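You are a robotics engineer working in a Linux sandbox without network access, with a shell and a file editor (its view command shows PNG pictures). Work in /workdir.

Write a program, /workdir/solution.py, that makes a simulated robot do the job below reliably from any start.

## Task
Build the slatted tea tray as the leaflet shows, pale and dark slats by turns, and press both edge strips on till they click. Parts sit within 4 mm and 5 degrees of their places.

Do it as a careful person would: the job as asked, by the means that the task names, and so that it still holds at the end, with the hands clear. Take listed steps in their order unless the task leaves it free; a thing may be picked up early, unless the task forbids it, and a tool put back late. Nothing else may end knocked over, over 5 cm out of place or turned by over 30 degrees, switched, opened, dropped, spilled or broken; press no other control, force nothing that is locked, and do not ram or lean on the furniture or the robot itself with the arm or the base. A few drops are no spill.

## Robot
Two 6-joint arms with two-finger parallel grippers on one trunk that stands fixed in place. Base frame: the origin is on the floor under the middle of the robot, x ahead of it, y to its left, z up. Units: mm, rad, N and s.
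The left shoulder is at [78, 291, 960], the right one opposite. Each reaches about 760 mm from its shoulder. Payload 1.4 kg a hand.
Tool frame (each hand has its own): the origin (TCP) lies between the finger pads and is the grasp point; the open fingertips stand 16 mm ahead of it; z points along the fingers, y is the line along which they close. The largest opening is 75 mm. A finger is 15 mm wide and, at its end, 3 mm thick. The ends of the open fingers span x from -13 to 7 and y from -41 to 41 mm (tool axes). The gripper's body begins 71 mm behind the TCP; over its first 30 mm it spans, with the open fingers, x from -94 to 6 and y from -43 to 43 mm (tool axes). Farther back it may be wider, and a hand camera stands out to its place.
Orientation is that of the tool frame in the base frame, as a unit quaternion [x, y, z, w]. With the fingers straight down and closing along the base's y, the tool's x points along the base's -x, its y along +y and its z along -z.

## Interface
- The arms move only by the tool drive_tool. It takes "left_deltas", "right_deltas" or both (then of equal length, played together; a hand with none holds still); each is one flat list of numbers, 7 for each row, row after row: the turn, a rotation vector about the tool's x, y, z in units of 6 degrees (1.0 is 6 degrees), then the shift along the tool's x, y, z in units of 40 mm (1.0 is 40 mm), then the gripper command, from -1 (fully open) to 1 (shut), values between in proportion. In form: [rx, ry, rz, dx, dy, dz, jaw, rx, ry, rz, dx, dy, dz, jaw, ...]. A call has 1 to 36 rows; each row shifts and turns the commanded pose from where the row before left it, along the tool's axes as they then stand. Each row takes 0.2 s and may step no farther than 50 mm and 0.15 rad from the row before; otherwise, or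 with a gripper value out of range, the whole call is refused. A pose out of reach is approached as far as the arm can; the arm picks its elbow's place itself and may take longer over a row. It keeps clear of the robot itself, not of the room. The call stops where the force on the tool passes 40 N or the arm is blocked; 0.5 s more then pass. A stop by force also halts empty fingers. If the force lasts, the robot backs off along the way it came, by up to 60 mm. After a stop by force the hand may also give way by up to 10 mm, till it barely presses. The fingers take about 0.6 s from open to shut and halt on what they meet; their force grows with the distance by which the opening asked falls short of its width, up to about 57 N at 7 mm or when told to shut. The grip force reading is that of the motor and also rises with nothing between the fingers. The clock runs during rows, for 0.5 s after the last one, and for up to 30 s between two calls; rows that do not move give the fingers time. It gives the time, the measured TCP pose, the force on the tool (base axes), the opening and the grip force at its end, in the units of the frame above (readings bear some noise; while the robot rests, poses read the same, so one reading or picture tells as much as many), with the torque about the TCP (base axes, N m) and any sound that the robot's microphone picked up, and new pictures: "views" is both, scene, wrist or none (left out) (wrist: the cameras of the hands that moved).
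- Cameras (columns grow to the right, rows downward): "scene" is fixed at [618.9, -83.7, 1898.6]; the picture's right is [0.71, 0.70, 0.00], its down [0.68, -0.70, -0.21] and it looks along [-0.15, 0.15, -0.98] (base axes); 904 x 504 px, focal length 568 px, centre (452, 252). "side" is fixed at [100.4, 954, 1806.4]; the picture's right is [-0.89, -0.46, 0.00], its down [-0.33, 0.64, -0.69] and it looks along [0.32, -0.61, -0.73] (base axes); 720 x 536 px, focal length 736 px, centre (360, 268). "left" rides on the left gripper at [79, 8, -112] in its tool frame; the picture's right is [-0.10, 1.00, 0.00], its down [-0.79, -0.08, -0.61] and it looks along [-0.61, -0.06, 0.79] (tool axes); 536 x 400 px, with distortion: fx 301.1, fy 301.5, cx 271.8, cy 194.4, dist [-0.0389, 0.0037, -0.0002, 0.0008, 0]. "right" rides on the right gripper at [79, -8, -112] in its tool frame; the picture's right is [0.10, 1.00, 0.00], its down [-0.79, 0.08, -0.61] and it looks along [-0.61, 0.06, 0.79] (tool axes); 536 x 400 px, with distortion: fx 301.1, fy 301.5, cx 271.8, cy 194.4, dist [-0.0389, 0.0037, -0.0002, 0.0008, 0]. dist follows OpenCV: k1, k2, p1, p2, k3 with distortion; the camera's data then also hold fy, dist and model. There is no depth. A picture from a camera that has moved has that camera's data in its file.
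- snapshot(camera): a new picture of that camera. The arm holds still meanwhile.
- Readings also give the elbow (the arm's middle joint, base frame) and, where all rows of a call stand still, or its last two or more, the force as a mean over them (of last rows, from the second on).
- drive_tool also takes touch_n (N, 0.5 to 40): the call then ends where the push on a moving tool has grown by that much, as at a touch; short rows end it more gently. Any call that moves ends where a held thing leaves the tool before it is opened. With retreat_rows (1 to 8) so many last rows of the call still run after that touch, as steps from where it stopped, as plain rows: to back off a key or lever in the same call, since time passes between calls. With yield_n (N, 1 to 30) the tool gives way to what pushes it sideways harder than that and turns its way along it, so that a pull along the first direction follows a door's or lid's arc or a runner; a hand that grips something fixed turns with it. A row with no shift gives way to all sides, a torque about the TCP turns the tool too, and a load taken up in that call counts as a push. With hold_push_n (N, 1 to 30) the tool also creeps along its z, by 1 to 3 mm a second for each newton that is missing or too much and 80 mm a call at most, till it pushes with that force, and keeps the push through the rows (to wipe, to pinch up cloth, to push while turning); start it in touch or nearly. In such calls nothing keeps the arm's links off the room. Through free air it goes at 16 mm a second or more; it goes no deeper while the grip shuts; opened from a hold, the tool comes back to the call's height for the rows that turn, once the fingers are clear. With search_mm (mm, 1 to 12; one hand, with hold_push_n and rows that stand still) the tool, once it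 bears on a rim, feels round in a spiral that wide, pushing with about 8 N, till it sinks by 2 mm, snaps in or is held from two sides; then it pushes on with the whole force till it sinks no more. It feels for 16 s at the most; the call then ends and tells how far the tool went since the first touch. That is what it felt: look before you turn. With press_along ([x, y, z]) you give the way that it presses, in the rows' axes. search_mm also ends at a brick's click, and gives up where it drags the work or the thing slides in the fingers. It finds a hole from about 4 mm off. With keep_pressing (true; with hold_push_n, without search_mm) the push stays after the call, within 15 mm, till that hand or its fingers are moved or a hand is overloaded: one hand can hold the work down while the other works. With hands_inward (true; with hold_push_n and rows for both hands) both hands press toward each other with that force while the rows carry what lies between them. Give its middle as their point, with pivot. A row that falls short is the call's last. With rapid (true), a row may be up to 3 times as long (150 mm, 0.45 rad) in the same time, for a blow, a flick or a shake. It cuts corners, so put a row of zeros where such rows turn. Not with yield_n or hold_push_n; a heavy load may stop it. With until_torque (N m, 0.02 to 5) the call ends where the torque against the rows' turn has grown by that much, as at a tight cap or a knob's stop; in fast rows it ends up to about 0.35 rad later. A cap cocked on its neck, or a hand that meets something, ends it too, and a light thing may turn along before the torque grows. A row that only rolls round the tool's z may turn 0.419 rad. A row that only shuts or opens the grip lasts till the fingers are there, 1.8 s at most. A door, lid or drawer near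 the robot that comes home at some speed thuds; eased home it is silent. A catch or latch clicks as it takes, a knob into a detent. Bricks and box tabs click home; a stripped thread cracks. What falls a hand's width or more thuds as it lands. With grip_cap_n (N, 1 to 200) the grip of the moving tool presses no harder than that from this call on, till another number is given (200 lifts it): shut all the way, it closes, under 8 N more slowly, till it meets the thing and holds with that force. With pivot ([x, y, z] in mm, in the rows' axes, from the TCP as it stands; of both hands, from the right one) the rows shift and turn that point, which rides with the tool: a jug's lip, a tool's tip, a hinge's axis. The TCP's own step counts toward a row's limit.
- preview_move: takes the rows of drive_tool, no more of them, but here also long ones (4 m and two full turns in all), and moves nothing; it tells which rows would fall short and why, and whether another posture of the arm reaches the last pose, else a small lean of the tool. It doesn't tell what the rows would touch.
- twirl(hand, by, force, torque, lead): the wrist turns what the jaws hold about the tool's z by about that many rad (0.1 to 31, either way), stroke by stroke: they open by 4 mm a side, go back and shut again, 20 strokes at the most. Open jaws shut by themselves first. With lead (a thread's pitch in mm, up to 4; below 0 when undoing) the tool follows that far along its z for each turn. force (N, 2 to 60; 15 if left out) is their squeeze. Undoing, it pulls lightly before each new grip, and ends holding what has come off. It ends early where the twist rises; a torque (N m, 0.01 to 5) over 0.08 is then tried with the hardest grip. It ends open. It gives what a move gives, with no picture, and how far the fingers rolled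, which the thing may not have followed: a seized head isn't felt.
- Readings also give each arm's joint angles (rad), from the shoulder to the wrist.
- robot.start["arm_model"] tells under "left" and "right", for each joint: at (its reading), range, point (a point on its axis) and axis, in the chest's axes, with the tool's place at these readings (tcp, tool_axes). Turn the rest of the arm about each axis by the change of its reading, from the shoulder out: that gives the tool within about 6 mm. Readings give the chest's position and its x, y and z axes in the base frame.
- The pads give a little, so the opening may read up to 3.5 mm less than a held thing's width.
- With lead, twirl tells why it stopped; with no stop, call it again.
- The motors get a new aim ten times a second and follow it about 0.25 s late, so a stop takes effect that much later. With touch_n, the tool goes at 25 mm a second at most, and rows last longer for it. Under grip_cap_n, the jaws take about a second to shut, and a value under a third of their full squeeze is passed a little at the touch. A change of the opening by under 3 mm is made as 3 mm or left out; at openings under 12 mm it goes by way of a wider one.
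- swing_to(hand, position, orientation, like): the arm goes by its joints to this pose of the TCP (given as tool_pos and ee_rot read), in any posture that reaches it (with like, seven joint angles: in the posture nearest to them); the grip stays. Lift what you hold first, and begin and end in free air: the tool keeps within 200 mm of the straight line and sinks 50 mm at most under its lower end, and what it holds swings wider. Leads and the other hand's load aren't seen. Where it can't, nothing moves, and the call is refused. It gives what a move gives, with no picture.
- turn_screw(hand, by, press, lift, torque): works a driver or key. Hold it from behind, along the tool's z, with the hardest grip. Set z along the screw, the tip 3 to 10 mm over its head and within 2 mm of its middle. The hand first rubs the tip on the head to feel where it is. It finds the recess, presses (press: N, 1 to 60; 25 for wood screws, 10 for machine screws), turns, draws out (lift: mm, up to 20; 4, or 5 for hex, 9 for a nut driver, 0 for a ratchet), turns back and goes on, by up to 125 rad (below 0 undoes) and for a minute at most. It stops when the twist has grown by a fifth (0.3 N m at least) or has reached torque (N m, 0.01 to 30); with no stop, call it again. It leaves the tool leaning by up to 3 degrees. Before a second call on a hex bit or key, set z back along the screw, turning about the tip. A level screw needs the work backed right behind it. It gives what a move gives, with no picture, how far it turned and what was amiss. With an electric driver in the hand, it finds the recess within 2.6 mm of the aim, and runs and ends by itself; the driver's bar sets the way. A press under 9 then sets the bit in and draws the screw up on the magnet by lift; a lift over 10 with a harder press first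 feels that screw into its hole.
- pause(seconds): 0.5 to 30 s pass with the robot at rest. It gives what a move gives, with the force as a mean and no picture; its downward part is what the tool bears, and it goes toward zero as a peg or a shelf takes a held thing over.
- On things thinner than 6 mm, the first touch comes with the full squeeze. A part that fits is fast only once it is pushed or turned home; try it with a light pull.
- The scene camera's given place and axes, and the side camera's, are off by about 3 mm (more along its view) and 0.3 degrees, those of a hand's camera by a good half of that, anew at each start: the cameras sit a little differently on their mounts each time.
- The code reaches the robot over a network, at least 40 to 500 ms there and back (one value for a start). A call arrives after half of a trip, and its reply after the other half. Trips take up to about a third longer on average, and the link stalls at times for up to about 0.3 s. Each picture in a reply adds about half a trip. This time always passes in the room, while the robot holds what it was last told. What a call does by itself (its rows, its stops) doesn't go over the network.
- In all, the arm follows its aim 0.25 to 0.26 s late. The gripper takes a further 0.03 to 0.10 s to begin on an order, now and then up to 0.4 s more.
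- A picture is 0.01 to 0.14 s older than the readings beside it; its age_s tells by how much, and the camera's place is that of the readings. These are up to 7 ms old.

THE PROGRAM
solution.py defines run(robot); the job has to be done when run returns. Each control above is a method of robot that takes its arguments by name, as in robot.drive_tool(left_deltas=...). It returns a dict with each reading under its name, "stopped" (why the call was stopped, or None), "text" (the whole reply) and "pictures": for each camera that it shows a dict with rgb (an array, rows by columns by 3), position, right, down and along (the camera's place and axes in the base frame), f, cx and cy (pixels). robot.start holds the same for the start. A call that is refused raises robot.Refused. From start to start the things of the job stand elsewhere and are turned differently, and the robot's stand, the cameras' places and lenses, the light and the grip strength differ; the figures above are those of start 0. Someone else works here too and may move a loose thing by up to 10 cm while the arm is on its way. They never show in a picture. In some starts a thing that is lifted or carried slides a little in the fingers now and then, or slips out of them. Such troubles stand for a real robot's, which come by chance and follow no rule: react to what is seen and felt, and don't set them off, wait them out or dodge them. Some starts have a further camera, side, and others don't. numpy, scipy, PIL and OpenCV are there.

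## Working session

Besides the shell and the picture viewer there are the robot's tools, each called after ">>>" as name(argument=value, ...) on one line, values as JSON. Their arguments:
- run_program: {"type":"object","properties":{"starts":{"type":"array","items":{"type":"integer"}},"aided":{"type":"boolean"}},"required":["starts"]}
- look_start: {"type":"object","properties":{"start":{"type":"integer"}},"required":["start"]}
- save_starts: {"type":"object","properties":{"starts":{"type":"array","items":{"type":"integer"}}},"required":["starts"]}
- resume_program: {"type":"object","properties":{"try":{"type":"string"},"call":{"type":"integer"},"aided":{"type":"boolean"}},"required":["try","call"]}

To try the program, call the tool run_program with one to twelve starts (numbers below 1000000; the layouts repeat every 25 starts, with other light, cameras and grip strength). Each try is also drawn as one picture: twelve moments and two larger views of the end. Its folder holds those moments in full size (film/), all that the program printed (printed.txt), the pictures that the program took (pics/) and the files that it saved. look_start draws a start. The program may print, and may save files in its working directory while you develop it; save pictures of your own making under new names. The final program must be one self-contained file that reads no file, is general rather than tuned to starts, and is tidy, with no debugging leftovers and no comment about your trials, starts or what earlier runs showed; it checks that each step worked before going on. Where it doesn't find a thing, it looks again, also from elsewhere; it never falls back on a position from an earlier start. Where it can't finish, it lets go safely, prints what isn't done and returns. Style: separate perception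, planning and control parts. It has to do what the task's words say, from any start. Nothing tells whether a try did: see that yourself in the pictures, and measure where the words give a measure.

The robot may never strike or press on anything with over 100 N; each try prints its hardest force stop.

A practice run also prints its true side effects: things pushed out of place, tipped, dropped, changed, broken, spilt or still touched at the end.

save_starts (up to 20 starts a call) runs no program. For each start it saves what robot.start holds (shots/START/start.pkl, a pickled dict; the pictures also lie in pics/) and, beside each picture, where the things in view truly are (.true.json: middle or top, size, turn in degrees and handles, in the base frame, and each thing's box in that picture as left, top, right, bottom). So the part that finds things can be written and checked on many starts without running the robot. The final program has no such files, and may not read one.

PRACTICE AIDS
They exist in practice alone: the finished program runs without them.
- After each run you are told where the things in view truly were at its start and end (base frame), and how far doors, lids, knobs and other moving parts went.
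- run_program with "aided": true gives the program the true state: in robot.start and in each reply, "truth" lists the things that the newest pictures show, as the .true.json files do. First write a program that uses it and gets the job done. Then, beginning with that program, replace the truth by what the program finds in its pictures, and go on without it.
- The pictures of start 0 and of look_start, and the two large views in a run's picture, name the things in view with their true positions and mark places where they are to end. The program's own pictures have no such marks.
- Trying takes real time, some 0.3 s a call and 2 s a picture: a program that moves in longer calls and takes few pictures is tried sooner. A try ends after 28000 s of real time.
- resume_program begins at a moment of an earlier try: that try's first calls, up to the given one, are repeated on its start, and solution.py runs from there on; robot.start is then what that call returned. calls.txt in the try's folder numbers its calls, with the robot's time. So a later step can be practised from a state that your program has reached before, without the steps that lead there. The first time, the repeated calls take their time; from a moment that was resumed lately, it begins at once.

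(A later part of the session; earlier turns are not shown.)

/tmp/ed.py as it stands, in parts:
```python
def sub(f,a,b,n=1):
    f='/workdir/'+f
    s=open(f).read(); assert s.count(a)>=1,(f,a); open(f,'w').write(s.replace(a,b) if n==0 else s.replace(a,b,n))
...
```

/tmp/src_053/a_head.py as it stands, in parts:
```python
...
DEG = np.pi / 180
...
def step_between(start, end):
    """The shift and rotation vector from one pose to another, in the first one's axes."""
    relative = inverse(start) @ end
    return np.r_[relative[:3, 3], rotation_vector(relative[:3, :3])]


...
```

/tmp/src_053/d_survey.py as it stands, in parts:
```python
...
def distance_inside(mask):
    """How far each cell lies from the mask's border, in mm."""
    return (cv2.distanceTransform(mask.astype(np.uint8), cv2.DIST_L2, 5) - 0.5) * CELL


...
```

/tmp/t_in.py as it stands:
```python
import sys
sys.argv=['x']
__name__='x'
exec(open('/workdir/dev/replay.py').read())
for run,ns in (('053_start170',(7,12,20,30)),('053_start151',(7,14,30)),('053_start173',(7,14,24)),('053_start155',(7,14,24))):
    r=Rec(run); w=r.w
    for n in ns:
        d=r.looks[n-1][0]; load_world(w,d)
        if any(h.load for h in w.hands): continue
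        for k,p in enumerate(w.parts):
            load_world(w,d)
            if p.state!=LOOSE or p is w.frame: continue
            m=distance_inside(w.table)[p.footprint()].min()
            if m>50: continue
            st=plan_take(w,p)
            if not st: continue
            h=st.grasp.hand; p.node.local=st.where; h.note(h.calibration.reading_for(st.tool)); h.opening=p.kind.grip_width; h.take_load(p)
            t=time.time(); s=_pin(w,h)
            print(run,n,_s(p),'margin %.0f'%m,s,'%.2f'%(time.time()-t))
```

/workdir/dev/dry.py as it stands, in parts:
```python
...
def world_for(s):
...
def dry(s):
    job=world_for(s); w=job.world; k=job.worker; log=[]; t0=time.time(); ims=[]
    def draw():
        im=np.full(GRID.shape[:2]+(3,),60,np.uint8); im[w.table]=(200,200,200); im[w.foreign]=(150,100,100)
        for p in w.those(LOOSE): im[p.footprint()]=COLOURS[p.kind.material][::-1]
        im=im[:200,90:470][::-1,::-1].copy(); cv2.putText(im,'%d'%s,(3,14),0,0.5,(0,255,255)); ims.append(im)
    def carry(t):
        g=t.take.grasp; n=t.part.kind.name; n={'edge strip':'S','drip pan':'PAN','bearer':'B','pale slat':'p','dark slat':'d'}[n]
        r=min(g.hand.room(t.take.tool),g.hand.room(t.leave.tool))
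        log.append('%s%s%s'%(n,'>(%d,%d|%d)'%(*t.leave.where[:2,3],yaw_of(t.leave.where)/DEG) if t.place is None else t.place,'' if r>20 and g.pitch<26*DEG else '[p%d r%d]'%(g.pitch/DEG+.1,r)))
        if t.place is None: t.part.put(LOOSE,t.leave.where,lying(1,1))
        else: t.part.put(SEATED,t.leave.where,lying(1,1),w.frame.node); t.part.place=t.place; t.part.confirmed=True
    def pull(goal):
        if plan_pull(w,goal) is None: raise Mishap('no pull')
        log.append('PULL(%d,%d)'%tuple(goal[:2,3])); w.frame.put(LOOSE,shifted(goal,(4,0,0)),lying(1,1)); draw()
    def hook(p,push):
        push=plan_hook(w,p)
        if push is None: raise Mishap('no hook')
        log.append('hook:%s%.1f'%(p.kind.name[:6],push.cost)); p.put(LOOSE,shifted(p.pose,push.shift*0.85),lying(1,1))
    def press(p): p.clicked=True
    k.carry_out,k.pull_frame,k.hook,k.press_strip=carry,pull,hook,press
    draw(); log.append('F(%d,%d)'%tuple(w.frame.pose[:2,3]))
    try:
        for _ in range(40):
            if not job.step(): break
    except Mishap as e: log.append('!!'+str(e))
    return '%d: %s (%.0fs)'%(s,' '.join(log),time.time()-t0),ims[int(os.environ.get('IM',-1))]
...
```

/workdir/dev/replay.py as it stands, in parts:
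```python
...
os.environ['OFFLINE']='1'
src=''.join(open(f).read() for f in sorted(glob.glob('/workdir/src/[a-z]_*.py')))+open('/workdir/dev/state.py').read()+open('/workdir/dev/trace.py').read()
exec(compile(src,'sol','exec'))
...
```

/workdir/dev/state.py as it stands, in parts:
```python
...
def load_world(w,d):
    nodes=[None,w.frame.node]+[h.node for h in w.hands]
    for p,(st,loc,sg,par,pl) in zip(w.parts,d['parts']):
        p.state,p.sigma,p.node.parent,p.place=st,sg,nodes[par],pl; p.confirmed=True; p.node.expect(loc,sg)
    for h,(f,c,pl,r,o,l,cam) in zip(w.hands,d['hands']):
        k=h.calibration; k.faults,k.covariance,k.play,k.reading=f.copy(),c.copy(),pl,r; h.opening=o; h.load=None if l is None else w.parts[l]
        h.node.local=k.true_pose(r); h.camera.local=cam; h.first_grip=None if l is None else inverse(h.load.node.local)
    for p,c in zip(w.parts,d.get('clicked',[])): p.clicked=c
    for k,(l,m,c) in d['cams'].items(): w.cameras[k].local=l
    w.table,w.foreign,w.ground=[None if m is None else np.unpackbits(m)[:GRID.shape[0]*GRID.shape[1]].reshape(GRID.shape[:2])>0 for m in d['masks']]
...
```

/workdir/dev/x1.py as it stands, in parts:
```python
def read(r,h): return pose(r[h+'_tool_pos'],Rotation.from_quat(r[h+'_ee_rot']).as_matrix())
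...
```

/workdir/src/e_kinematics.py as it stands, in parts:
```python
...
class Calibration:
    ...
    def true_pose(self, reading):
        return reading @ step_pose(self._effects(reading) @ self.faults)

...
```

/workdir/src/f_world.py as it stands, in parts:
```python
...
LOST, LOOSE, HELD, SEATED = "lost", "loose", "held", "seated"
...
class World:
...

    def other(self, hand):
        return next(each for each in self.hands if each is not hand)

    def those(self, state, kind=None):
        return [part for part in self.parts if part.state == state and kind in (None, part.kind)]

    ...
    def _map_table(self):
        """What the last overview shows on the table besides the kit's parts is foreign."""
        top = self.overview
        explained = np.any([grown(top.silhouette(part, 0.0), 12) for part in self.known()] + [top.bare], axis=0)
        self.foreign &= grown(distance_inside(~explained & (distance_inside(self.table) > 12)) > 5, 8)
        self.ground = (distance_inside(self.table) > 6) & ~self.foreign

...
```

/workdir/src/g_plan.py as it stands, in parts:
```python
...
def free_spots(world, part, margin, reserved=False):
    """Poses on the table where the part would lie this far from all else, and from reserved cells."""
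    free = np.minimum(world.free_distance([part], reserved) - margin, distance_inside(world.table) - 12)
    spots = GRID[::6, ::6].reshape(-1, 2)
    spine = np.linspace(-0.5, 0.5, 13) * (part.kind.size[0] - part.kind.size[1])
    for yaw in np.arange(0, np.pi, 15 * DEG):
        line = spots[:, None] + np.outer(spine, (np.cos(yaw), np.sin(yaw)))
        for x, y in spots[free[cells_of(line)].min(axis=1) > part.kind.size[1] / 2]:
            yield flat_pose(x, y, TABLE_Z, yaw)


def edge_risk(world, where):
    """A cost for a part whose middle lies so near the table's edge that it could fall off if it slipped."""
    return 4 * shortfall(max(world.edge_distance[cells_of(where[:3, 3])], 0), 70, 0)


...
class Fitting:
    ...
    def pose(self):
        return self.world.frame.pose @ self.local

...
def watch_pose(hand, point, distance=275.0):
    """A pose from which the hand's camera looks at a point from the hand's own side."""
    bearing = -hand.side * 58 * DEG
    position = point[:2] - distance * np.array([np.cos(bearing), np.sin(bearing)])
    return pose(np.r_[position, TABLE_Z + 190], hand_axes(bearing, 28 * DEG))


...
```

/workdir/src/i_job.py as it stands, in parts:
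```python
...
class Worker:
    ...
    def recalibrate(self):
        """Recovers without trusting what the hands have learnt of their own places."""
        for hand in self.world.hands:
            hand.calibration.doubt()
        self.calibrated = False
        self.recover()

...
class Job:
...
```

```bash
cd /workdir; cat > /tmp/e4.py <<'E'
import sys; sys.path.insert(0,'/workdir/dev')
from ed import *
import re
s=open('/workdir/src/g_plan.py').read(); s=s.replace('distance_inside(world.table)','world.edge_distance'); open('/workdir/src/g_plan.py','w').write(s)
s=open('/workdir/src/f_world.py').read()
s=s.replace('(distance_inside(self.table) > 12)','(self.edge_distance > 12)').replace('(distance_inside(self.table) > 6)','(self.edge_distance > 6)')
s=s.replace('''    def other(self, hand):''','''    @functools.cached_property
    def edge_distance(self):
        """For each cell of the table, the distance to the table's edge."""
        return distance_inside(self.table)

    def other(self, hand):''')
open('/workdir/src/f_world.py','w').write(s)
sub('dev/state.py',"    for p,c in zip(w.parts,d.get('clicked',[]))","    w.__dict__.pop('edge_distance',0)\n    for p,c in zip(w.parts,d.get('clicked',[]))")
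sub('dev/dry.py',"job=world_for(s); w=job.world;","job=world_for(s); w=job.world; w.__dict__.pop('edge_distance',0);")
sub('dev/dry.py',"Pool(4)","Pool(2)")
E
python3 /tmp/e4.py; python3 dev/build.py; python3 dev/lint.py; python3 /tmp/t_in.py; timeout 540 python3 dev/dry.py > /tmp/dry_after.txt 2>&1; diff <(sed 's/ ([0-9]*s)//' /tmp/dry_before.txt) <(sed 's/ ([0-9]*s)//' /tmp/dry_after.txt) | cut -c1-240
```

```text
2525 lines
unused ['_', '__len__', 'run']
undefined []
long []
053_start170 7 edge strip(392.5 72.9 740.0|-88.5) margin 28 [20.  0.  0.] 0.05
053_start170 7 bearer(509.2 338.8 740.0|-0.1) margin 22 [0. 0. 0.] 0.00
053_start170 7 bearer(515.8 293.9 740.0|-4.2) margin 28 [0. 0. 0.] 0.00
053_start170 7 pale slat(384.9 -209.6 740.0|86.9) margin 28 [20.  0.  0.] 0.05
053_start170 7 pale slat(463.9 -214.9 740.0|-88.5) margin 50 [0. 0. 0.] 0.00
053_start170 12 edge strip(372.1 109.2 740.0|-90.0) margin 10 [40.  0.  0.] 0.04
053_start170 12 bearer(509.2 339.4 740.0|0.0) margin 22 [0. 0. 0.] 0.00
053_start170 12 bearer(515.9 294.5 740.0|-4.1) margin 28 [0. 0. 0.] 0.00
053_start170 12 pale slat(384.1 -209.7 740.0|87.1) margin 28 [30.  0.  0.] 0.05
053_start170 12 pale slat(463.9 -214.9 740.0|-88.6) margin 50 [0. 0. 0.] 0.00
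053_start151 7 edge strip(347.8 -5.0 740.0|-94.6) margin 34 [0. 0. 0.] 0.00
053_start151 7 pale slat(341.1 -308.0 740.0|74.0) margin 22 [7.1 7.1 0. ] 0.03
053_start151 7 pale slat(451.2 -341.0 740.0|83.6) margin 20 [0. 0. 0.] 0.00
053_start151 14 edge strip(330.1 420.6 740.0|90.2) margin 15 [14.1 14.1  0. ] 0.04
053_start151 14 edge strip(349.5 -5.5 740.0|-94.7) margin 34 [0. 0. 0.] 0.00
053_start151 14 pale slat(340.4 -308.1 740.0|74.1) margin 22 [7.1 7.1 0. ] 0.03
053_start151 14 pale slat(451.5 -340.9 740.0|83.4) margin 20 [0. 0. 0.] 0.00
053_start151 30 edge strip(330.7 420.6 740.0|90.1) margin 15 [14.1 14.1  0. ] 0.04
053_start151 30 pale slat(341.0 -308.2 740.0|74.3) margin 22 [7.1 7.1 0. ] 0.03
053_start151 30 pale slat(451.5 -340.9 740.0|83.5) margin 20 [0. 0. 0.] 0.00
053_start173 7 edge strip(357.3 168.2 740.0|-92.7) margin 38 [0. 0. 0.] 0.00
053_start173 7 pale slat(358.4 -174.6 740.0|76.3) margin 32 [0. 0. 0.] 0.00
053_start173 14 edge strip(364.9 590.1 740.0|104.7) margin 14 [0. 0. 0.] 0.00
053_start173 14 edge strip(357.9 168.0 740.0|-92.5) margin 38 [0. 0. 0.] 0.00
053_start173 14 pale slat(357.9 -174.7 740.0|76.3) margin 28 [0. 0. 0.] 0.00
053_start173 24 edge strip(365.7 590.3 740.0|104.7) margin 14 [0. 0. 0.] 0.00
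053_start173 24 edge strip(360.1 168.0 740.0|-92.3) margin 38 [0. 0. 0.] 0.00
053_start173 24 pale slat(358.3 -174.5 740.0|76.4) margin 32 [0. 0. 0.] 0.00
053_start155 7 edge strip(338.4 155.5 740.0|-90.4) margin 34 [20.  0.  0.] 0.04
053_start155 7 pale slat(347.9 -158.2 740.0|85.5) margin 44 [0. 0. 0.] 0.00
053_start155 14 edge strip(338.3 155.6 740.0|-90.1) margin 34 [20.  0.  0.] 0.04
053_start155 14 pale slat(347.1 -158.2 740.0|85.6) margin 44 [0. 0. 0.] 0.00
053_start155 24 edge strip(488.0 435.4 740.0|-0.0) margin 50 [0. 0. 0.] 0.00
053_start155 24 edge strip(473.7 487.7 740.0|-0.4) margin 38 [0. 0. 0.] 0.00
053_start155 24 pale slat(348.0 -158.5 740.0|85.4) margin 44 [0. 0. 0.] 0.00
```

```bash
cd /workdir; wc -l /tmp/dry_after.txt; cat > dev/x_recal.py <<'E'
_st=Job.step
def _step(self):
    n=len(self.world.those(SEATED)); done=_T.setdefault('recal',set())
    if n in (3,10) and n not in done:
        done.add(n); a=[h.calibration.true_pose(watch_pose(h,self.world.frame.pose[:3,3])) for h in self.world.hands]
        self.worker.recalibrate()
        b=[h.calibration.true_pose(watch_pose(h,self.world.frame.pose[:3,3])) for h in self.world.hands]
        print('recal',n,[(step_between(x,y)[:3],step_between(x,y)[3:]/DEG) for x,y in zip(a,b)])
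    return _st(self)
Job.step=_step
E
dev/b dev/x_recal.py
```

```text
25 /tmp/dry_after.txt
2682 lines
```

>>> run_program(starts=[168,170,151,155,174,175])

```text
start 168: the program ran to its end; ended at 1471 s after 683 calls; force stops 0; side effects: none; picture: runs/054_start168/film.png
truly, at the start (base frame, mm): tea tray frame middle [543.0, 148.0, 775.0], turned -91.0 degrees; drip pan middle [454.0, 504.0, 751.0], turned 0.0 degrees; notched bearer middle [520.0, 399.0, 750.0], turned 1.0 degrees; notched bearer middle [555.0, 341.0, 750.0], turned -8.0 degrees; pale slat middle [337.0, -125.0, 746.0], turned -63.0 degrees; dark slat middle [550.0, -165.0, 746.0], turned -89.0 degrees; pale slat middle [407.0, -138.0, 746.0], turned -89.0 degrees; dark slat middle [609.0, -134.0, 746.0], turned -94.0 degrees; pale slat middle [453.0, -147.0, 746.0], turned -87.0 degrees; dark slat middle [686.0, -50.0, 746.0], turned -75.0 degrees; pale slat middle [497.0, -142.0, 746.0], turned -88.0 degrees; edge strip middle [343.0, 117.0, 746.0], turned -95.0 degrees; edge strip middle [411.0, 145.0, 746.0], turned -90.0 degrees
truly, at the end (base frame, mm): tea tray frame middle [425.0, 121.0, 775.0], turned -90.0 degrees; drip pan middle [426.0, 121.0, 763.0], turned -90.0 degrees; notched bearer middle [466.0, 121.0, 786.0], turned -89.0 degrees; notched bearer middle [385.0, 120.0, 786.0], turned -90.0 degrees; pale slat middle [425.0, 10.0, 794.0], turned 1.0 degrees; dark slat middle [427.0, 47.0, 794.0], turned -180.0 degrees; pale slat middle [427.0, 83.0, 794.0], turned -179.0 degrees; dark slat middle [425.0, 121.0, 794.0], turned -180.0 degrees; pale slat middle [425.0, 157.0, 794.0], turned 1.0 degrees; dark slat middle [424.0,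 194.0, 794.0], turned 0.0 degrees; pale slat middle [424.0, 231.0, 794.0], turned -180.0 degrees; edge strip middle [501.0, 122.0, 807.0], turned -90.0 degrees; edge strip middle [349.0, 120.0, 807.0], turned -89.0 degrees; short upright middle [457.0, 630.0, 790.0], turned -90.0 degrees; short upright middle [457.0, 690.0, 790.0], turned -90.0 degrees; short upright middle [457.0, 750.0, 790.0], turned -90.0 degrees
recal 3 [(array([ 0.9, -0.9, -0.7]), array([0.5, 0. , 0.2])), (array([-0.5, -0.1, -1. ]), array([-0.1, -0.1, -0.1]))]
recal 10 [(array([ 0.2,  0.7, -1.3]), array([ 0.2, -0.1,  0.1])), (array([-0.1,  0.5, -0.4]), array([-0.1, -0. , -0. ]))]
The tray is built.
END cpu 140 wall 1331 12 seated 2 clicked

start 170: the program ran to its end; ended at 1287 s after 748 calls; force stops 0; side effects: none; picture: runs/054_start170/film.png
truly, at the start (base frame, mm): tea tray frame middle [643.0, 108.0, 775.0], turned -93.0 degrees; drip pan middle [544.0, 447.0, 751.0], turned 3.0 degrees; notched bearer middle [506.0, 338.0, 750.0], turned 0.0 degrees; notched bearer middle [513.0, 294.0, 750.0], turned -4.0 degrees; pale slat middle [383.0, -209.0, 746.0], turned -93.0 degrees; dark slat middle [579.0, -210.0, 746.0], turned -106.0 degrees; pale slat middle [462.0, -214.0, 746.0], turned -88.0 degrees; dark slat middle [688.0, -171.0, 746.0], turned -96.0 degrees; pale slat middle [507.0, -184.0, 746.0], turned -90.0 degrees; dark slat middle [770.0, -226.0, 746.0], turned 93.0 degrees; pale slat middle [563.0, -85.0, 746.0], turned 2.0 degrees; edge strip middle [389.0, 73.0, 746.0], turned -88.0 degrees; edge strip middle [463.0, 95.0, 746.0], turned -89.0 degrees
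truly, at the end (base frame, mm): tea tray frame middle [446.0, 96.0, 775.0], turned -90.0 degrees; drip pan middle [448.0, 96.0, 763.0], turned -90.0 degrees; notched bearer middle [486.0, 97.0, 786.0], turned -90.0 degrees; notched bearer middle [405.0, 97.0, 786.0], turned -90.0 degrees; pale slat middle [445.0, -14.0, 794.0], turned -180.0 degrees; dark slat middle [445.0, 23.0, 794.0], turned -180.0 degrees; pale slat middle [445.0, 60.0, 794.0], turned 180.0 degrees; dark slat middle [445.0, 97.0, 794.0], turned -180.0 degrees; pale slat middle [445.0, 133.0, 794.0], turned 180.0 degrees; dark slat middle [445.0, 170.0, 794.0], turned 180.0 degrees; pale slat middle [445.0, 207.0, 794.0], turned 0.0 degrees; edge strip middle [522.0, 96.0, 807.0], turned -90.0 degrees; edge strip middle [370.0, 97.0, 807.0], turned -90.0 degrees; short upright middle [507.0, 580.0, 790.0], turned -90.0 degrees; short upright middle [507.0, 640.0, 790.0], turned -90.0 degrees; short upright middle [507.0, 700.0, 790.0], turned -90.0 degrees
Setback: left arm: the edge strip slipped out
Setback: left arm: the bearer slipped out
recal 3 [(array([ 0.4, -1.4, -1.5]), array([0.1, 0.1, 0. ])), (array([0.4, 1.1, 1.2]), array([-0. ,  0.1, -0.1]))]
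recal 10 [(array([ 0.1, -1.4, -0.7]), array([ 0. ,  0. , -0.2])), (array([-0.3,  0.4, -0.6]), array([-0.2, -0.2, -0.2]))]
The tray is built.
END cpu 152 wall 1237 12 seated 2 clicked

start 151: the program ran to its end; ended at 1276 s after 625 calls; force stops 0; side effects: none; picture: runs/054_start151/film.png
truly, at the start (base frame, mm): tea tray frame middle [568.0, 3.0, 775.0], turned -93.0 degrees; drip pan middle [516.0, 352.0, 751.0], turned 2.0 degrees; notched bearer middle [523.0, 226.0, 750.0], turned -4.0 degrees; notched bearer middle [499.0, 182.0, 750.0], turned -1.0 degrees; pale slat middle [346.0, -309.0, 746.0], turned 74.0 degrees; dark slat middle [572.0, -237.0, 746.0], turned -87.0 degrees; pale slat middle [407.0, -288.0, 746.0], turned -89.0 degrees; dark slat middle [645.0, -276.0, 746.0], turned -91.0 degrees; pale slat middle [455.0, -342.0, 746.0], turned 84.0 degrees; dark slat middle [763.0, -256.0, 746.0], turned 98.0 degrees; pale slat middle [512.0, -244.0, 746.0], turned -98.0 degrees; edge strip middle [353.0, -8.0, 746.0], turned -95.0 degrees; edge strip middle [417.0, -2.0, 746.0], turned -89.0 degrees
truly, at the end (base frame, mm): tea tray frame middle [426.0, -4.0, 775.0], turned -89.0 degrees; drip pan middle [426.0, -3.0, 763.0], turned -89.0 degrees; notched bearer middle [385.0, -5.0, 786.0], turned -89.0 degrees; notched bearer middle [466.0, -3.0, 786.0], turned -89.0 degrees; pale slat middle [426.0, -115.0, 794.0], turned 1.0 degrees; dark slat middle [425.0, -3.0, 794.0], turned -179.0 degrees; pale slat middle [424.0, 33.0, 794.0], turned 1.0 degrees; dark slat middle [425.0, -78.0, 794.0], turned 1.0 degrees; pale slat middle [425.0, -41.0, 794.0], turned 1.0 degrees; dark slat middle [424.0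, 70.0, 794.0], turned -179.0 degrees; pale slat middle [424.0, 107.0, 794.0], turned -179.0 degrees; edge strip middle [502.0, -3.0, 807.0], turned -89.0 degrees; edge strip middle [350.0, -5.0, 807.0], turned -89.0 degrees; short upright middle [457.0, 540.0, 790.0], turned -90.0 degrees; short upright middle [457.0, 480.0, 790.0], turned -90.0 degrees; short upright middle [457.0, 600.0, 790.0], turned -90.0 degrees
recal 3 [(array([-0.1,  0.3, -2. ]), array([ 0.4, -0. , -0. ])), (array([-0. , -0.5, -0.3]), array([ 0. ,  0.1, -0.1]))]
recal 10 [(array([-0.5, -0.8,  0.7]), array([0.1, 0. , 0.1])), (array([0. , 0.2, 0.3]), array([ 0.1, -0.2, -0. ]))]
The tray is built.
END cpu 136 wall 1188 12 seated 2 clicked

start 155: the program ran to its end; ended at 1437 s after 797 calls; force stops 1, the hardest at 40 N; side effects: none; picture: runs/054_start155/film.png
truly, at the start (base frame, mm): tea tray frame middle [578.0, 133.0, 775.0], turned -91.0 degrees; drip pan middle [495.0, 497.0, 751.0], turned -4.0 degrees; notched bearer middle [541.0, 377.0, 750.0], turned 3.0 degrees; notched bearer middle [493.0, 337.0, 750.0], turned -1.0 degrees; pale slat middle [352.0, -155.0, 746.0], turned -94.0 degrees; dark slat middle [555.0, -150.0, 746.0], turned -92.0 degrees; pale slat middle [408.0, -135.0, 746.0], turned -94.0 degrees; dark slat middle [604.0, -156.0, 746.0], turned -89.0 degrees; pale slat middle [452.0, -137.0, 746.0], turned -91.0 degrees; dark slat middle [768.0, -133.0, 746.0], turned 100.0 degrees; pale slat middle [507.0, -143.0, 746.0], turned -86.0 degrees; edge strip middle [343.0, 157.0, 746.0], turned -90.0 degrees; edge strip middle [423.0, 156.0, 746.0], turned -90.0 degrees
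truly, at the end (base frame, mm): tea tray frame middle [431.0, 131.0, 775.0], turned -90.0 degrees; drip pan middle [433.0, 130.0, 763.0], turned -90.0 degrees; notched bearer middle [471.0, 130.0, 786.0], turned -90.0 degrees; notched bearer middle [392.0, 130.0, 786.0], turned -90.0 degrees; pale slat middle [430.0, 19.0, 794.0], turned 180.0 degrees; dark slat middle [432.0, 56.0, 794.0], turned -180.0 degrees; pale slat middle [431.0, 167.0, 794.0], turned 0.0 degrees; dark slat middle [430.0, 129.0, 794.0], turned -180.0 degrees; pale slat middle [431.0, 241.0, 794.0], turned 0.0 degrees; dark slat middle [430.0, 204.0, 794.0], turned 180.0 degrees; pale slat middle [430.0, 93.0, 794.0], turned 180.0 degrees; edge strip middle [507.0, 131.0, 807.0], turned -90.0 degrees; edge strip middle [355.0, 131.0, 807.0], turned -90.0 degrees; short upright middle [457.0, 630.0, 790.0], turned -90.0 degrees; short upright middle [457.0, 690.0, 790.0], turned -90.0 degrees; short upright middle [457.0, 750.0, 790.0], turned -90.0 degrees
recal 3 [(array([-0.3, -1.6, -1.4]), array([-0.1,  0.2,  0. ])), (array([-0.1,  0.9, -0.1]), array([ 0. , -0. , -0.1]))]
Setback: right arm: stopped in row 4 (right hand): the force on the tool passed its limit at 40 N (the readings are from after the stop); the commanded pose is now the measured one
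recal 10 [(array([-0.2, -0.8, -1.1]), array([ 0.1,  0.2, -0.1])), (array([0. , 0.8, 0.3]), array([-0.1, -0.2, -0.3]))]
Setback: left arm: the edge strip slipped out
The tray is built.
END cpu 144 wall 1352 12 seated 2 clicked

start 174: the program ran to its end; ended at 1234 s after 629 calls; force stops 0; side effects: none; picture: runs/054_start174/film.png
truly, at the start (base frame, mm): tea tray frame middle [550.0, 100.0, 775.0], turned -90.0 degrees; drip pan middle [507.0, 445.0, 751.0], turned 2.0 degrees; notched bearer middle [579.0, 347.0, 750.0], turned 0.0 degrees; notched bearer middle [574.0, 302.0, 750.0], turned 179.0 degrees; pale slat middle [349.0, -162.0, 746.0], turned -105.0 degrees; dark slat middle [550.0, -148.0, 746.0], turned 91.0 degrees; pale slat middle [407.0, -188.0, 746.0], turned -89.0 degrees; dark slat middle [673.0, -182.0, 746.0], turned -174.0 degrees; pale slat middle [456.0, -203.0, 746.0], turned -96.0 degrees; dark slat middle [693.0, 37.0, 746.0], turned 97.0 degrees; pale slat middle [507.0, -180.0, 746.0], turned -91.0 degrees; edge strip middle [349.0, 76.0, 746.0], turned -84.0 degrees; edge strip middle [413.0, 87.0, 746.0], turned -90.0 degrees; short upright middle [457.0, 580.0, 790.0], turned -90.0 degrees; tall upright middle [553.0, 580.0, 826.0], turned -90.0 degrees
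truly, at the end (base frame, mm): tea tray frame middle [430.0, 97.0, 775.0], turned -90.0 degrees; drip pan middle [431.0, 98.0, 763.0], turned -90.0 degrees; notched bearer middle [390.0, 96.0, 786.0], turned -90.0 degrees; notched bearer middle [471.0, 97.0, 786.0], turned 90.0 degrees; pale slat middle [429.0, -15.0, 794.0], turned -180.0 degrees; dark slat middle [429.0, 22.0, 794.0], turned 0.0 degrees; pale slat middle [430.0, 134.0, 794.0], turned 0.0 degrees; dark slat middle [429.0, 97.0, 794.0], turned -180.0 degrees; pale slat middle [430.0, 59.0, 794.0], turned -180.0 degrees; dark slat middle [429.0, 171.0, 794.0], turned -180.0 degrees; pale slat middle [429.0, 208.0, 794.0], turned -180.0 degrees; edge strip middle [506.0, 97.0, 807.0], turned -90.0 degrees; edge strip middle [354.0, 97.0, 807.0], turned -90.0 degrees; short upright middle [457.0, 580.0, 790.0], turned -90.0 degrees; short upright middle [457.0, 640.0, 790.0], turned -90.0 degrees; short upright middle [457.0, 700.0, 790.0], turned -90.0 degrees
recal 3 [(array([ 0.5, -0.8, -2.2]), array([-0.1,  0. , -0.2])), (array([ 0.4,  1.7, -0.1]), array([-0.1, -0. , -0.2]))]
recal 10 [(array([-0.4, -0.3, -1. ]), array([-0.1,  0.3,  0. ])), (array([0.2, 0.5, 1.1]), array([-0.2, -0.2, -0.2]))]
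The tray is built.
END cpu 118 wall 1163 12 seated 2 clicked

start 175: the program ran to its end; ended at 1211 s after 600 calls; force stops 0; side effects: none; picture: runs/054_start175/film.png
truly, at the start (base frame, mm): tea tray frame middle [542.0, 103.0, 775.0], turned -89.0 degrees; drip pan middle [523.0, 425.0, 751.0], turned -3.0 degrees; notched bearer middle [515.0, 328.0, 750.0], turned 0.0 degrees; notched bearer middle [509.0, 292.0, 750.0], turned 2.0 degrees; pale slat middle [351.0, -231.0, 746.0], turned -102.0 degrees; dark slat middle [557.0, -184.0, 746.0], turned -90.0 degrees; pale slat middle [409.0, -201.0, 746.0], turned -92.0 degrees; dark slat middle [615.0, -160.0, 746.0], turned -98.0 degrees; pale slat middle [456.0, -192.0, 746.0], turned -90.0 degrees; dark slat middle [744.0, -114.0, 746.0], turned 33.0 degrees; pale slat middle [511.0, -203.0, 746.0], turned -92.0 degrees; edge strip middle [342.0, 90.0, 746.0], turned -94.0 degrees; edge strip middle [405.0, 98.0, 746.0], turned -90.0 degrees
truly, at the end (base frame, mm): tea tray frame middle [435.0, 98.0, 775.0], turned -90.0 degrees; drip pan middle [437.0, 98.0, 763.0], turned -90.0 degrees; notched bearer middle [475.0, 98.0, 786.0], turned -90.0 degrees; notched bearer middle [395.0, 98.0, 786.0], turned -90.0 degrees; pale slat middle [434.0, -13.0, 794.0], turned 180.0 degrees; dark slat middle [433.0, 24.0, 794.0], turned -180.0 degrees; pale slat middle [435.0, 209.0, 794.0], turned 0.0 degrees; dark slat middle [434.0, 98.0, 794.0], turned 180.0 degrees; pale slat middle [434.0, 61.0, 794.0], turned 180.0 degrees; dark slat middle [434.0, 172.0, 794.0], turned 0.0 degrees; pale slat middle [434.0, 135.0, 794.0], turned -180.0 degrees; edge strip middle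 [359.0, 98.0, 807.0], turned -90.0 degrees; edge strip middle [511.0, 98.0, 807.0], turned -90.0 degrees; short upright middle [457.0, 580.0, 790.0], turned -90.0 degrees; short upright middle [457.0, 640.0, 790.0], turned -90.0 degrees; short upright middle [457.0, 700.0, 790.0], turned -90.0 degrees
recal 3 [(array([ 0.1, -1. , -0.9]), array([0.6, 0.1, 0.2])), (array([0.3, 0.1, 0.6]), array([-0.1, -0.1, -0. ]))]
recal 10 [(array([-0.7, -1.7, -0.2]), array([0. , 0. , 0.1])), (array([ 0.8,  1.1, -0.5]), array([-0.3, -0.1, -0.3]))]
The tray is built.
END cpu 143 wall 1134 12 seated 2 clicked
```

```bash
cd /workdir; cp -r src /tmp/src_054; for s in 168 170 151 155 174 175; do python3 dev/summ.py 054_start$s | cut -c1-420; done; grep -n -B12 -A3 "MISHAP" runs/054_start155/trace.txt | sed 's/  */ /g; s/\[ /[/g' | cut -c1-260 | head -24; grep -n -B5 -A1 "MISHAP" runs/054_start170/trace.txt | sed 's/  */ /g; s/\[ /[/g' | cut -c1-200
```

```text
== 054_start168
L1 survey | 74s c10 in0 w0 lk1-6 
L20 pan(456 507|0) left off0 p10 ->(546 151 752|-90) pl0 | 70s c24 in1 w1 lk7-12  seat[2.1 1.2 -2.8 2.1 -0.8 -1.1]
L54 strip(414 148|-90) left off0 p5 ->(472 472|15) plNone | 42s c16 in0 w0 lk13-16 
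L77 bearer(557 344|-7) left off0 p10 ->(506 150 775|-90) pl1 | 53s c19 in1 w0 lk17-22 
L106 strip(345 120|84) left off0 p15 ->(454 526|15) plNone | 41s c15 in0 w0 lk23-26 
L129 pull_frame (418 125|90) | 27s c9 in0 w0 lk27-28 
L141 bearer(522 402|0) left off0 p10 ->(468 124 775|-89) pl0 | 163s c44 in1 w1 lk29-41 
L208 pale slat(339 -122|-63) left off0 p10 ->(429 14 788|0) pl0 | 73s c26 in1 w1 lk42-47 
L245 pale slat(409 -135|-89) right off0 p20 ->(428 88 788|0) pl1 | 83s c26 in1 w2 lk48-53 
L283 pale slat(455 -143 739|-87) left off7 p30 ->(427 161 788|0) pl2 | 82s c26 in1 w1 lk54-59 
L320 pale slat(500 -139|-88) right off0 p15 ->(400 -86|-15) plNone | 46s c18 in0 w0 lk60-63 
L345 pale slat(400 -86|-14) left off0 p10 ->(426 235 788|0) pl3 | 70s c23 in1 w0 lk64-69 
L378 dark slat(553 -162|-88) right off0 p15 ->(429 50 788|0) pl0 | 63s c23 in1 w0 lk70-75 
L412 hook dark slat(613 -131|87) push right [630 -134 759] [-68 2. 21] by [-117 -14 -0.] | 39s c9 in0 w0 lk76-77 
L426 dark slat(507 -136|68) right off0 p30 ->(427 124 788|0) pl1 | 62s c18 in1 w0 lk78-83 
L455 hook dark slat(690 -46 739|-73) push right [701 -44 755] [-61 5 45] by [-122 -42 -0.] | 42s c9 in0 w0 lk84-85 
L470 hook dark slat(573 -85|-74) push right [592. -80 759] [107 1 -15] by [-91 -31 0.] | 43s c8 in0 w0 lk86-87 
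L483 dark slat(490 -113|-73) left off0 p30 ->(426 198 788|0) pl2 | 164s c35 in1 w0 lk88-99 
L539 strip(451 524|15) left off0 p10 ->(503 125 800|-89) pl0 | 90s c30 in2 w1 lk100-109 
L585 press_strip strip(504 126 802|-89) | 32s c14 in0 w0 lk110-110  SNAP
L601 strip(470 470 739|14) left off0 p10 ->(352 124 800|-89) pl1 | 61s c22 in1 w1 lk111-116 
L634 press_strip strip(352 124 802|-89) | 41s c12 in0 w0 lk117-117  SNAP
== 054_start170
L1 survey | 66s c10 in0 w0 lk1-6 
L20 strip(392 72|-88) left off0 p10 ->(370 108|-90) plNone | 22s c9 in0 w0 lk7-8  !left arm: the edge strip slipped out
L36 recover | 11s c5 in0 w0 lk 
L44 strip(405 74|-87) left off0 p10 ->(370 108|-90) plNone | 30s c12 in0 w0 lk9-12 
L63 strip(466 95|-88) left off0 p10 ->(418 68|-90) plNone | 24s c13 in0 w0 lk13-16 
L83 pull_frame (550 98|90) | 20s c11 in0 w0 lk17-18 
L97 pan(548 447|3) left off0 p25 ->(554 99 752|-89) pl0 | 43s c17 in1 w0 lk19-24  seat[2. 1.4 -3. 2. 0.9 -0.6]
L123 strip(417 68|-89) left off0 p5 ->(526 400|0) plNone | 26s c12 in0 w0 lk25-28 
L142 strip(371 108|-90) left off0 p15 ->(526 454|0) plNone | 30s c14 in0 w0 lk29-32 
L164 pull_frame (447 99|90) | 21s c11 in0 w0 lk33-34 
L178 bearer(509 339|0) left off0 p10 ->(488 96 775|-89) pl0 | 18s c8 in0 w0 lk35-36  !left arm: the bearer slipped out
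L192 recover | 15s c6 in0 w0 lk 
L201 bearer(505 339|-1) left off0 p10 ->(488 95 775|-90) pl0 | 50s c21 in1 w1 lk37-42 
L233 bearer(515 294|-4) left off0 p10 ->(408 97 775|-90) pl1 | 118s c39 in1 w0 lk43-55 
L294 pale slat(385 -209|87) right off0 p10 ->(448 -14 788|-0) pl0 | 52s c25 in1 w0 lk56-61 
L330 pale slat(464 -214|-88) right off0 p20 ->(448 60 788|-0) pl1 | 45s c21 in1 w0 lk62-67 
L361 pale slat(509 -184|-89) right off0 p15 ->(418 -122|-30) plNone | 35s c15 in0 w0 lk68-71 
L383 pale slat(419 -122|-29) left off0 p20 ->(449 134 788|-0) pl2 | 50s c20 in1 w0 lk72-77 
L413 pale slat(565 -84 739|2) right off-17 p25 ->(436 -104|-15) plNone | 29s c18 in0 w0 lk78-81 
L438 pale slat(436 -104|-14) left off0 p20 ->(449 208 788|-0) pl3 | 51s c21 in1 w0 lk82-87  SLID [1 -0. 1.] [0 -0 -0] 1s
L470 dark slat(582 -210|74) right off7 p20 ->(448 22 788|-0) pl0 | 43s c21 in1 w0 lk88-93 
L502 hook dark slat(691 -171 739|84) push right [704 -176. 756] [94 4 -39] by [-129 -6 -0.] | 41s c11 in0 w0 lk94-95 
L518 dark slat(567 -177|83) right off0 p30 ->(448 97 788|-0) pl1 | 49s c22 in1 w0 lk96-101 
L551 hook dark slat(775 -226|-86) push right [780 -227 752] [85 8 -60] by [-129 -10 -0.] | 41s c10 in0 w0 lk102-103 
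L567 hook dark slat(663 -235|-84) push right [678. -234 758] [90 3. -30] by [-129 -12 -0.] | 35s c8 in0 w0 lk104-105 
L580 dark slat(545 -246|-90) right off0 p15 ->(436 -104|-15) plNone | 32s c14 in0 w0 lk106-109 
L601 dark slat(435 -102|-14) left off0 p20 ->(448 171 788|-0) pl2 | 135s c35 in1 w0 lk110-121 
L657 strip(524 401 739|0) left off0 p10 ->(372 97 800|-90) pl1 | 48s c22 in1 w0 lk122-127 
L689 press_strip strip(372 97 802|-90) | 16s c9 in0 w0 lk128-128  SNAP
L700 strip(525 455 739|0) left off0 p15 ->(524 97 801|-90) pl0 | 38s c19 in1 w0 lk129-134 
L729 press_strip strip(524 96 802|-90) | 38s c18 in0 w0 lk135-135  SNAP
== 054_start151
L1 survey | 74s c10 in0 w0 lk1-6 
L20 strip(413 1|-89) left off0 p15 ->(328 418|90) plNone | 45s c13 in0 w0 lk7-10  HIGH
L41 pull_frame (492 0|90) | 31s c11 in0 w0 lk11-12 
L55 pan(511 355|2) left off8 p25 ->(506 3 752|-88) pl0 | 55s c20 in1 w0 lk13-18  seat[0.9 -0.6 -2.5 0.9 -0.6 -0.1]
L84 strip(348 -5|85) left off0 p15 ->(526 292|0) plNone | 34s c13 in0 w0 lk19-22 
L104 pull_frame (421 3|90) | 27s c11 in0 w0 lk23-24 
L118 bearer(517 229|-3) left off0 p10 ->(381 -2 775|-89) pl1 | 50s c20 in1 w0 lk25-30 
L148 bearer(494 185|-0) left off18 p10 ->(461 -0 775|-89) pl0 | 136s c34 in1 w1 lk31-42 
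L204 pale slat(341 -308|74) right off0 p10 ->(422 -111 788|0) pl0 | 58s c18 in1 w0 lk43-48 
L232 pale slat(451 -341|83) right off0 p10 ->(421 -38 788|0) pl1 | 56s c22 in1 w0 lk49-54 
L264 pale slat(402 -286|-88) right off0 p10 ->(421 35 788|0) pl2 | 45s c17 in1 w0 lk55-60 
L291 pale slat(508 -241|81) right off0 p25 ->(419 109 788|0) pl3 | 58s c20 in1 w1 lk61-66 
L322 dark slat(568 -234 739|-86) right off0 p15 ->(421 -1 788|0) pl1 | 52s c17 in1 w0 lk67-72 
L350 hook dark slat(641 -273|-90) push right [658 -274 759.] [86 2 -24] by [-122 -1 -0.] | 43s c9 in0 w0 lk73-74 
L364 dark slat(529 -277|-94) right off0 p10 ->(421 -75 788|0) pl0 | 60s c23 in1 w0 lk75-80 
L398 hook dark slat(760 -253 739|-81) push right [770. -250 752] [84 7 -57] by [-129 -14 -0.] | 55s c14 in0 w0 lk81-82  HIGH
L419 hook dark slat(645 -267|-82) push right [661 -265 759.] [87 2 -24] by [-125 -11 -0.] | 38s c8 in0 w0 lk83-84 
L432 dark slat(529 -278|-89) right off0 p15 ->(420 73 788|0) pl2 | 140s c31 in1 w0 lk85-96 
L484 strip(329 421|90) left off0 p10 ->(345 -2 800|-89) pl1 | 76s c24 in1 w0 lk97-103  HIGH
L521 press_strip strip(345 -2 802|-89) | 22s c10 in0 w0 lk104-104  SNAP
L533 strip(524 292 739|0) left off20 p20 ->(497 -0 801|-89) pl0 | 64s c25 in1 w1 lk105-112 
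L571 press_strip strip(497 0 802|-89) | 48s c18 in0 w0 lk113-113  SNAP
== 054_start155
L1 survey | 65s c10 in0 w0 lk1-6 
L20 pan(490 494|-3) left off0 p35 ->(574 131 752|-91) pl0 | 48s c19 in1 w0 lk7-12  HIGH seat[2.4 1.3 -2.7 2.4 1.4 -0.1]
L49 strip(419 154|-89) left off0 p15 ->(490 436|0) plNone | 27s c12 in0 w0 lk13-16 
L68 strip(337 155|89) left off0 p15 ->(472 490|0) plNone | 31s c15 in0 w0 lk17-20 
L91 pull_frame (418 129|90) | 23s c10 in0 w0 lk21-22 
L104 bearer(536 376|3) left off0 p10 ->(467 128 775|-90) pl0 | 209s c94 in3 w22 lk23-33 
L237 bearer(489 334|-0) left off0 p10 ->(387 129 775|-90) pl1 | 157s c51 in1 w6 lk34-45 
L315 pale slat(347 -158|85) right off0 p10 ->(427 17 788|0) pl0 | 51s c20 in1 w1 lk46-51 
L346 pale slat(503 -145|-85) right off0 p20 ->(426 92 788|0) pl1 | 47s c19 in1 w1 lk52-57 
L376 pale slat(402 -137|85) left off7 p20 ->(427 165 788|-0) pl2 | 57s c19 in1 w0 lk58-63 
L405 pale slat(447 -139|-90) left off7 p30 ->(427 239 788|-0) pl3 | 57s c20 in1 w0 lk64-69 
L435 dark slat(551 -153|-92) right off0 p10 ->(427 54 788|0) pl0 | 57s c26 in1 w2 lk70-75 
L474 hook dark slat(600 -159 739|-88) push right [619 -159 759] [98 1 -15] by [-98. -13 0.] | 40s c10 in0 w0 lk76-77 
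L489 dark slat(516 -172|-81) right off0 p30 ->(427 128 788|-0) pl1 | 57s c20 in1 w1 lk78-83 
L521 hook dark slat(765 -136|-79) push right [775 -134 752] [93 7 -57] by [-127 -27 -0.] | 23s c8 in0 w0 lk84-85  !right arm: stopped in row 4 (right hand): the force o
L534 recover | 17s c6 in0 w0 lk 
L544 hook dark slat(766 -135|-79) push right [775 -134 752] [92 8 -60] by [-127 -26 -0.] | 39s c12 in0 w0 lk86-87 
L562 hook dark slat(662 -157|-79) push right [677 -155 758] [97 2 -27] by [-127 -27 -0.] | 35s c7 in0 w0 lk88-89 
L574 dark slat(549 -184|-79) right off0 p15 ->(400 -68|0) plNone | 32s c12 in0 w0 lk90-93 
L593 dark slat(397 -67|0) left off0 p10 ->(426 203 788|0) pl2 | 137s c37 in1 w0 lk94-105 
L651 strip(489 436 739|-0) left off0 p10 ->(350 128 800|-89) pl1 | 47s c20 in1 w0 lk106-111 
L681 press_strip strip(350 128 802|-89) | 18s c10 in0 w0 lk112-112  SNAP
L693 strip(471 489|0) left off0 p10 ->(502 129 801|-89) pl0 | 22s c11 in0 w0 lk113-114  !left arm: the edge strip slipped out
L710 recover | 15s c6 in0 w0 lk 
L719 strip(488 442|-14) left off0 p10 ->(502 129 801|-89) pl0 | 76s c33 in2 w3 lk115-124 
L770 press_strip strip(502 129 802|-90) | 39s c17 in0 w0 lk125-125  SNAP
== 054_start174
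L1 survey | 67s c10 in0 w0 lk1-6 
L20 strip(412 94|-89) left off0 p5 ->(328 490|90) plNone | 44s c13 in0 w0 lk7-10  HIGH
L41 pan(506 452|1) left off0 p25 ->(550 107 752|-90) pl0 | 62s c23 in1 w0 lk11-16  HIGH seat[1.3 0.4 -3. 1.2 0.2 -0.7]
L74 strip(348 83|-84) left off0 p15 ->(526 400|0) plNone | 36s c15 in0 w0 lk17-20 
L96 pull_frame (418 107|90) | 27s c11 in0 w0 lk21-22 
L110 bearer(573 309|-0) left off0 p10 ->(469 105 775|-90) pl0 | 50s c21 in1 w0 lk23-28 
L141 bearer(578 355|-0) left off0 p15 ->(389 105 775|-90) pl1 | 132s c35 in1 w1 lk29-40 
L198 pale slat(347 -154|75) right off0 p10 ->(429 -5 788|0) pl0 | 55s c18 in1 w1 lk41-46 
L227 pale slat(455 -195|84) right off0 p15 ->(429 68 788|0) pl1 | 60s c22 in1 w1 lk47-52 
L260 pale slat(405 -180|-89) left off13 p30 ->(429 142 788|-0) pl2 | 74s c24 in1 w1 lk53-58 
L295 pale slat(506 -173|-91) right off0 p15 ->(400 -104|-15) plNone | 36s c13 in0 w0 lk59-62 
L315 pale slat(401 -103|-14) left off0 p15 ->(429 216 788|-0) pl3 | 62s c23 in1 w0 lk63-68 
L348 dark slat(549 -140 739|-89) right off0 p15 ->(429 30 788|-0) pl0 | 55s c19 in1 w1 lk69-74 
L378 dark slat(674 -175|6) right off20 p30 ->(429 105 788|-0) pl1 | 56s c23 in2 w1 lk75-81 
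L415 hook dark slat(693 44 739|-82) push left [702 75 756] [63 4 -42] by [-79 10 -0.] | 47s c9 in0 w0 lk82-83 
L429 dark slat(620 53|-74) left off0 p47 ->(508 310|0) plNone | 41s c15 in0 w0 lk84-87  SLID [1 -0 11] [-0 -8 0] 0s
L452 dark slat(505 310|0) left off0 p10 ->(428 178 788|0) pl2 | 133s c31 in1 w0 lk88-99 
L504 strip(524 400 739|0) left off0 p10 ->(504 104 801|-90) pl0 | 57s c21 in1 w0 lk100-105 
L535 press_strip strip(505 104 802|-90) | 31s c15 in0 w0 lk106-106  SNAP
L552 strip(331 490|89) left off0 p10 ->(352 104 800|-90) pl1 | 61s c21 in1 w1 lk107-112  HIGH
L586 press_strip strip(352 105 802|-89) | 38s c13 in0 w0 lk113-113  SNAP
== 054_start175
L1 survey | 70s c10 in0 w0 lk1-6 
L20 pan(515 425|-2) left off0 p15 ->(534 103 752|-89) pl0 | 55s c18 in1 w0 lk7-12  HIGH seat[1.9 1.2 -3. 1.9 0.7 -0.5]
L48 strip(396 98|89) left off0 p5 ->(508 382|0) plNone | 32s c12 in0 w0 lk13-16 
L67 strip(332 90|86) left off0 p15 ->(490 436|0) plNone | 37s c15 in0 w0 lk17-20 
L90 pull_frame (418 101|-90) | 24s c10 in0 w0 lk21-22 
L103 bearer(500 292|1) left off0 p10 ->(386 98 775|-90) pl0 | 51s c19 in1 w0 lk23-28  seat[-1.4 -0.6 -3. -1.5 -0.2 2.3]
L132 bearer(506 328|0) left off0 p10 ->(466 98 775|-90) pl1 | 130s c33 in1 w0 lk29-40 
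L186 pale slat(340 -231|78) right off0 p10 ->(425 -12 788|-0) pl3 | 55s c18 in1 w1 lk41-46 
L215 pale slat(446 -192|-90) right off0 p20 ->(425 61 788|-0) pl2 | 49s c18 in1 w0 lk47-52 
L244 hook pale slat(399 -201|-92) push right [419 -203 760] [100. 0 -10.] by [-49 -6 -0.] | 40s c8 in0 w0 lk53-54 
L257 pale slat(367 -207|-84) left off7 p30 ->(426 209 788|-0) pl0 | 66s c22 in1 w0 lk55-60 
L289 pale slat(502 -204|-92) right off20 p30 ->(426 135 788|-0) pl1 | 59s c20 in1 w1 lk61-66 
L320 dark slat(548 -185|-90) right off0 p20 ->(426 24 788|-0) pl2 | 63s c23 in1 w2 lk67-72 
L356 hook dark slat(606 -160 739|82) push right [623. -165 758] [98. 2 -24] by [-104. -6 -0.] | 42s c9 in0 w0 lk73-74 
L370 dark slat(510 -167|85) right off13 p25 ->(426 98 788|-0) pl1 | 63s c21 in1 w1 lk75-80 
L403 dark slat(737 -115 739|32) right off58 p47 ->(418 -104|0) plNone | 36s c12 in0 w0 lk81-84  HIGH SLID [-0 0 -19] [-0. 16 -0] 0s
L423 dark slat(417 -103|0) left off0 p20 ->(426 172 788|-0) pl0 | 146s c34 in1 w0 lk85-96 
L478 strip(488 436 739|0) left off0 p10 ->(349 98 800|-90) pl0 | 76s c26 in2 w0 lk97-105 
L518 press_strip strip(349 98 802|-90) | 19s c8 in0 w0 lk106-106  SNAP
L528 strip(506 381 739|0) left off0 p10 ->(501 97 800|-90) pl1 | 46s c19 in1 w0 lk107-112 
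L557 press_strip strip(501 97 802|-90) | 43s c17 in0 w0 lk113-113  SNAP
521- 930.7 #527 hook dark slat(765.8 -136.3 740.0|-79.0) push right [775.2 -134.9 752.9] [93.6 7.9 -57.7] by [-127.1 -27.1 -0. ] c2.4
522- 940.7 #528 . r [774.3 -136.4 831.2] e [-0.2 -1.4 -7. ] [0.1 0.7 -0.2] F [3.8 2. -0.2] o0.0 
523- 940.7 #529 LOOK 84 ok r[0.3 -0.3 -2.2][0.2 0. -0.2] M96 
524- 943.8 #530 . r [776.9 -136.5 789.5] e [1. -0.9 1.6] [0.1 -0.1 -0.1] F [-7. -2.3 1.9] o0.0 
525- 943.8 #531 LOOK 85 ok r[0.2 -0.1 -1.1][0.1 0. 0. ] M89 
526- 946.0 #532 . r [778.1 -136.5 772.5] e [2.5 -3.8 1.6] [0.1 -0.4 -0.3] F [-16.5 -4.9 4.4] o0.0 
527- 946.9 #533 . r [778. -136.4 770.8] e [3.8 -3.6 1.2] [0.2 -0.7 -0.4] F [15.6 5. -4.6] o0.0 
528- 947.7 #534 . r [773.3 -136.8 762.2] e [0.9 -4.7 -7.7] [0. 0.3 -0.2] F [8.7 3.2 -2.4] o0.0 
529- 948.5 #535 . r [774.9 -135.1 769.1] e [0.4 -4.2 -7. ] [-0.2 0.5 -0.2] F [-1.6 0.1 0.1] o0.0 
530- 950.9 #536 . r [781.9 -132. 756.8] e [6.4 -1.6 15.2] [0.6 -2.1 -0.4] F [-12.6 -4.4 4. ] o0.0 room6/6 q [17.6 90.6 0. 30.3 -6.4 92.7 -81.2]
531- 952.3 #537 . r [784.5 -131.2 755.7] e [9.1 -1.2 21. ] [0.9 -3. -0.4] F [-6.3 -1.4 2.8] o0.0 room5/4 q [17.6 92.2 0. 28. -6.6 92.7 -81.3]
532- 953.7 #538 TEXT t: 953.7 | right_tool_pos: [779.6, -126.3, 765.6] | right_joint angles: [0.307, 1.623, 0.0, 0.513, -0.157, 1.627, -1.433] | right joints allow a turn about the tool's z of: [0.698, -0.524] | stops so far: 1, the hardest at 40 N | stopped i
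533: 953.7 #538 MISHAP right arm: stopped in row 4 (right hand): the force on the tool passed its limit at 40 N (the readings are from after the stop); the commanded pose is now the measured one
534- 953.7 #538 recover
535- 954.5 #539 . l [275.2 364.9 927.7] e [-3.7 2. -0.6] [-0.1 -0.1 0.4] F [2. 0.6 0.8] o75.0 
536- 955.4 #540 . l [272.2 367. 927.8] e [-3. 2.2 0.1] [0.1 -0.3 0.1] F [1.7 -0.9 0.8] o75.0 
--
697-1291.3 #702 LOOK 114 ok l[0.5 0.2 0.1][0. 0. -0.] M97 
698-1292.4 #703 . l [466.6 492.1 775.6] e [-4.7 4.1 0.7] [0.3 -0.5 0.6] F [-4.3 -3.4 0.8] o48.5 
699-1293.3 #704 . l [469.2 492.3 778.4] e [-3.9 4.9 2. ] [0.3 -0.6 0.6] F [1.2 0.7 -1. ] o48.5 
700-1294.2 #705 . l [470. 490.4 778. ] e [-3.5 5. 2.3] [0.3 -0.7 0.6] F [-0.4 -0.3 0.3] o48.5 
701-1295.6 #706 . l [471. 490.4 763.1] e [-2.1 5.2 3.7] [0.2 -0.8 0.6] F [1.8 1.4 1.7] o48.5 
702-1296.4 #707 . l [469.9 489.7 761.3] e [-2.3 5.1 3.3] [0.2 -0.8 0.6] F [0.9 0.7 0.3] o48.5 
703-1297.6 #708 . l [470. 489.7 755.4] e [-2.3 5.4 7.5] [0.2 -0.9 0.6] F [0.7 0.4 2.6] o48.5 
30- 84.1 #31 . l [391.4 74. 757.4] e [0.7 0.2 4.2] [-0. 0. 0.2] F [1.5 -1. 1.4] o29.2 
31- 84.1 #31 INWARD [20. 0. 0.] 0.04s
32- 85.6 #32 . l [388.3 76.3 767.6] e [-2. 2.9 -4.4] [0.4 0.7 -0. ] F [-6.1 4.4 -0.2] o29.2 
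33- 86.7 #33 . l [408.7 73.7 771.7] e [-1.3 0.6 -0.2] [0.1 0.1 0. ] F [-3.3 1.1 -0.3] o29.2 
34- 88.2 #34 TEXT t: 88.2 | left_tool_pos: [403.8, 69.2, 827.5] | left_joint angles: [0.618, 0.658, 0.0, 1.543, 0.841, 1.422, -0.958] | left joints allow a turn about the tool's z of: [1.047, -3.142] 
35: 88.2 #34 MISHAP left arm: the edge strip slipped out
36- 88.2 #34 recover
--
186- 308.8 #186 tool left [0. 0. -0.1]
187- 309.6 #187 . l [507. 340.3 756.6] e [1.4 1.2 4.4] [0.2 -0.1 -0.3] F [0.2 -0.2 1. ] o30.0 
188- 310.9 #188 . l [506.7 340.4 756.7] e [1.1 1.5 4.6] [0.1 -0. -0.3] F [0.4 -0.6 1.3] o11.1 
189- 312.7 #189 . r [344.6 -137.9 927.3] e [1.5 -0.4 -2.8] [0.2 0.1 0.1] F [3.1 1. 0.8] o75.1 
190- 315.3 #190 TEXT t: 315.3 | left_tool_pos: [502.4, 341.2, 835.8] | left_joint angles: [-0.087, 0.768, 0.0, 1.321, 0.878, 1.552, -0.131] | left joints allow a turn about the tool's z of: [1.92, -2.
191: 315.3 #190 MISHAP left arm: the bearer slipped out
192- 315.3 #190 recover
```

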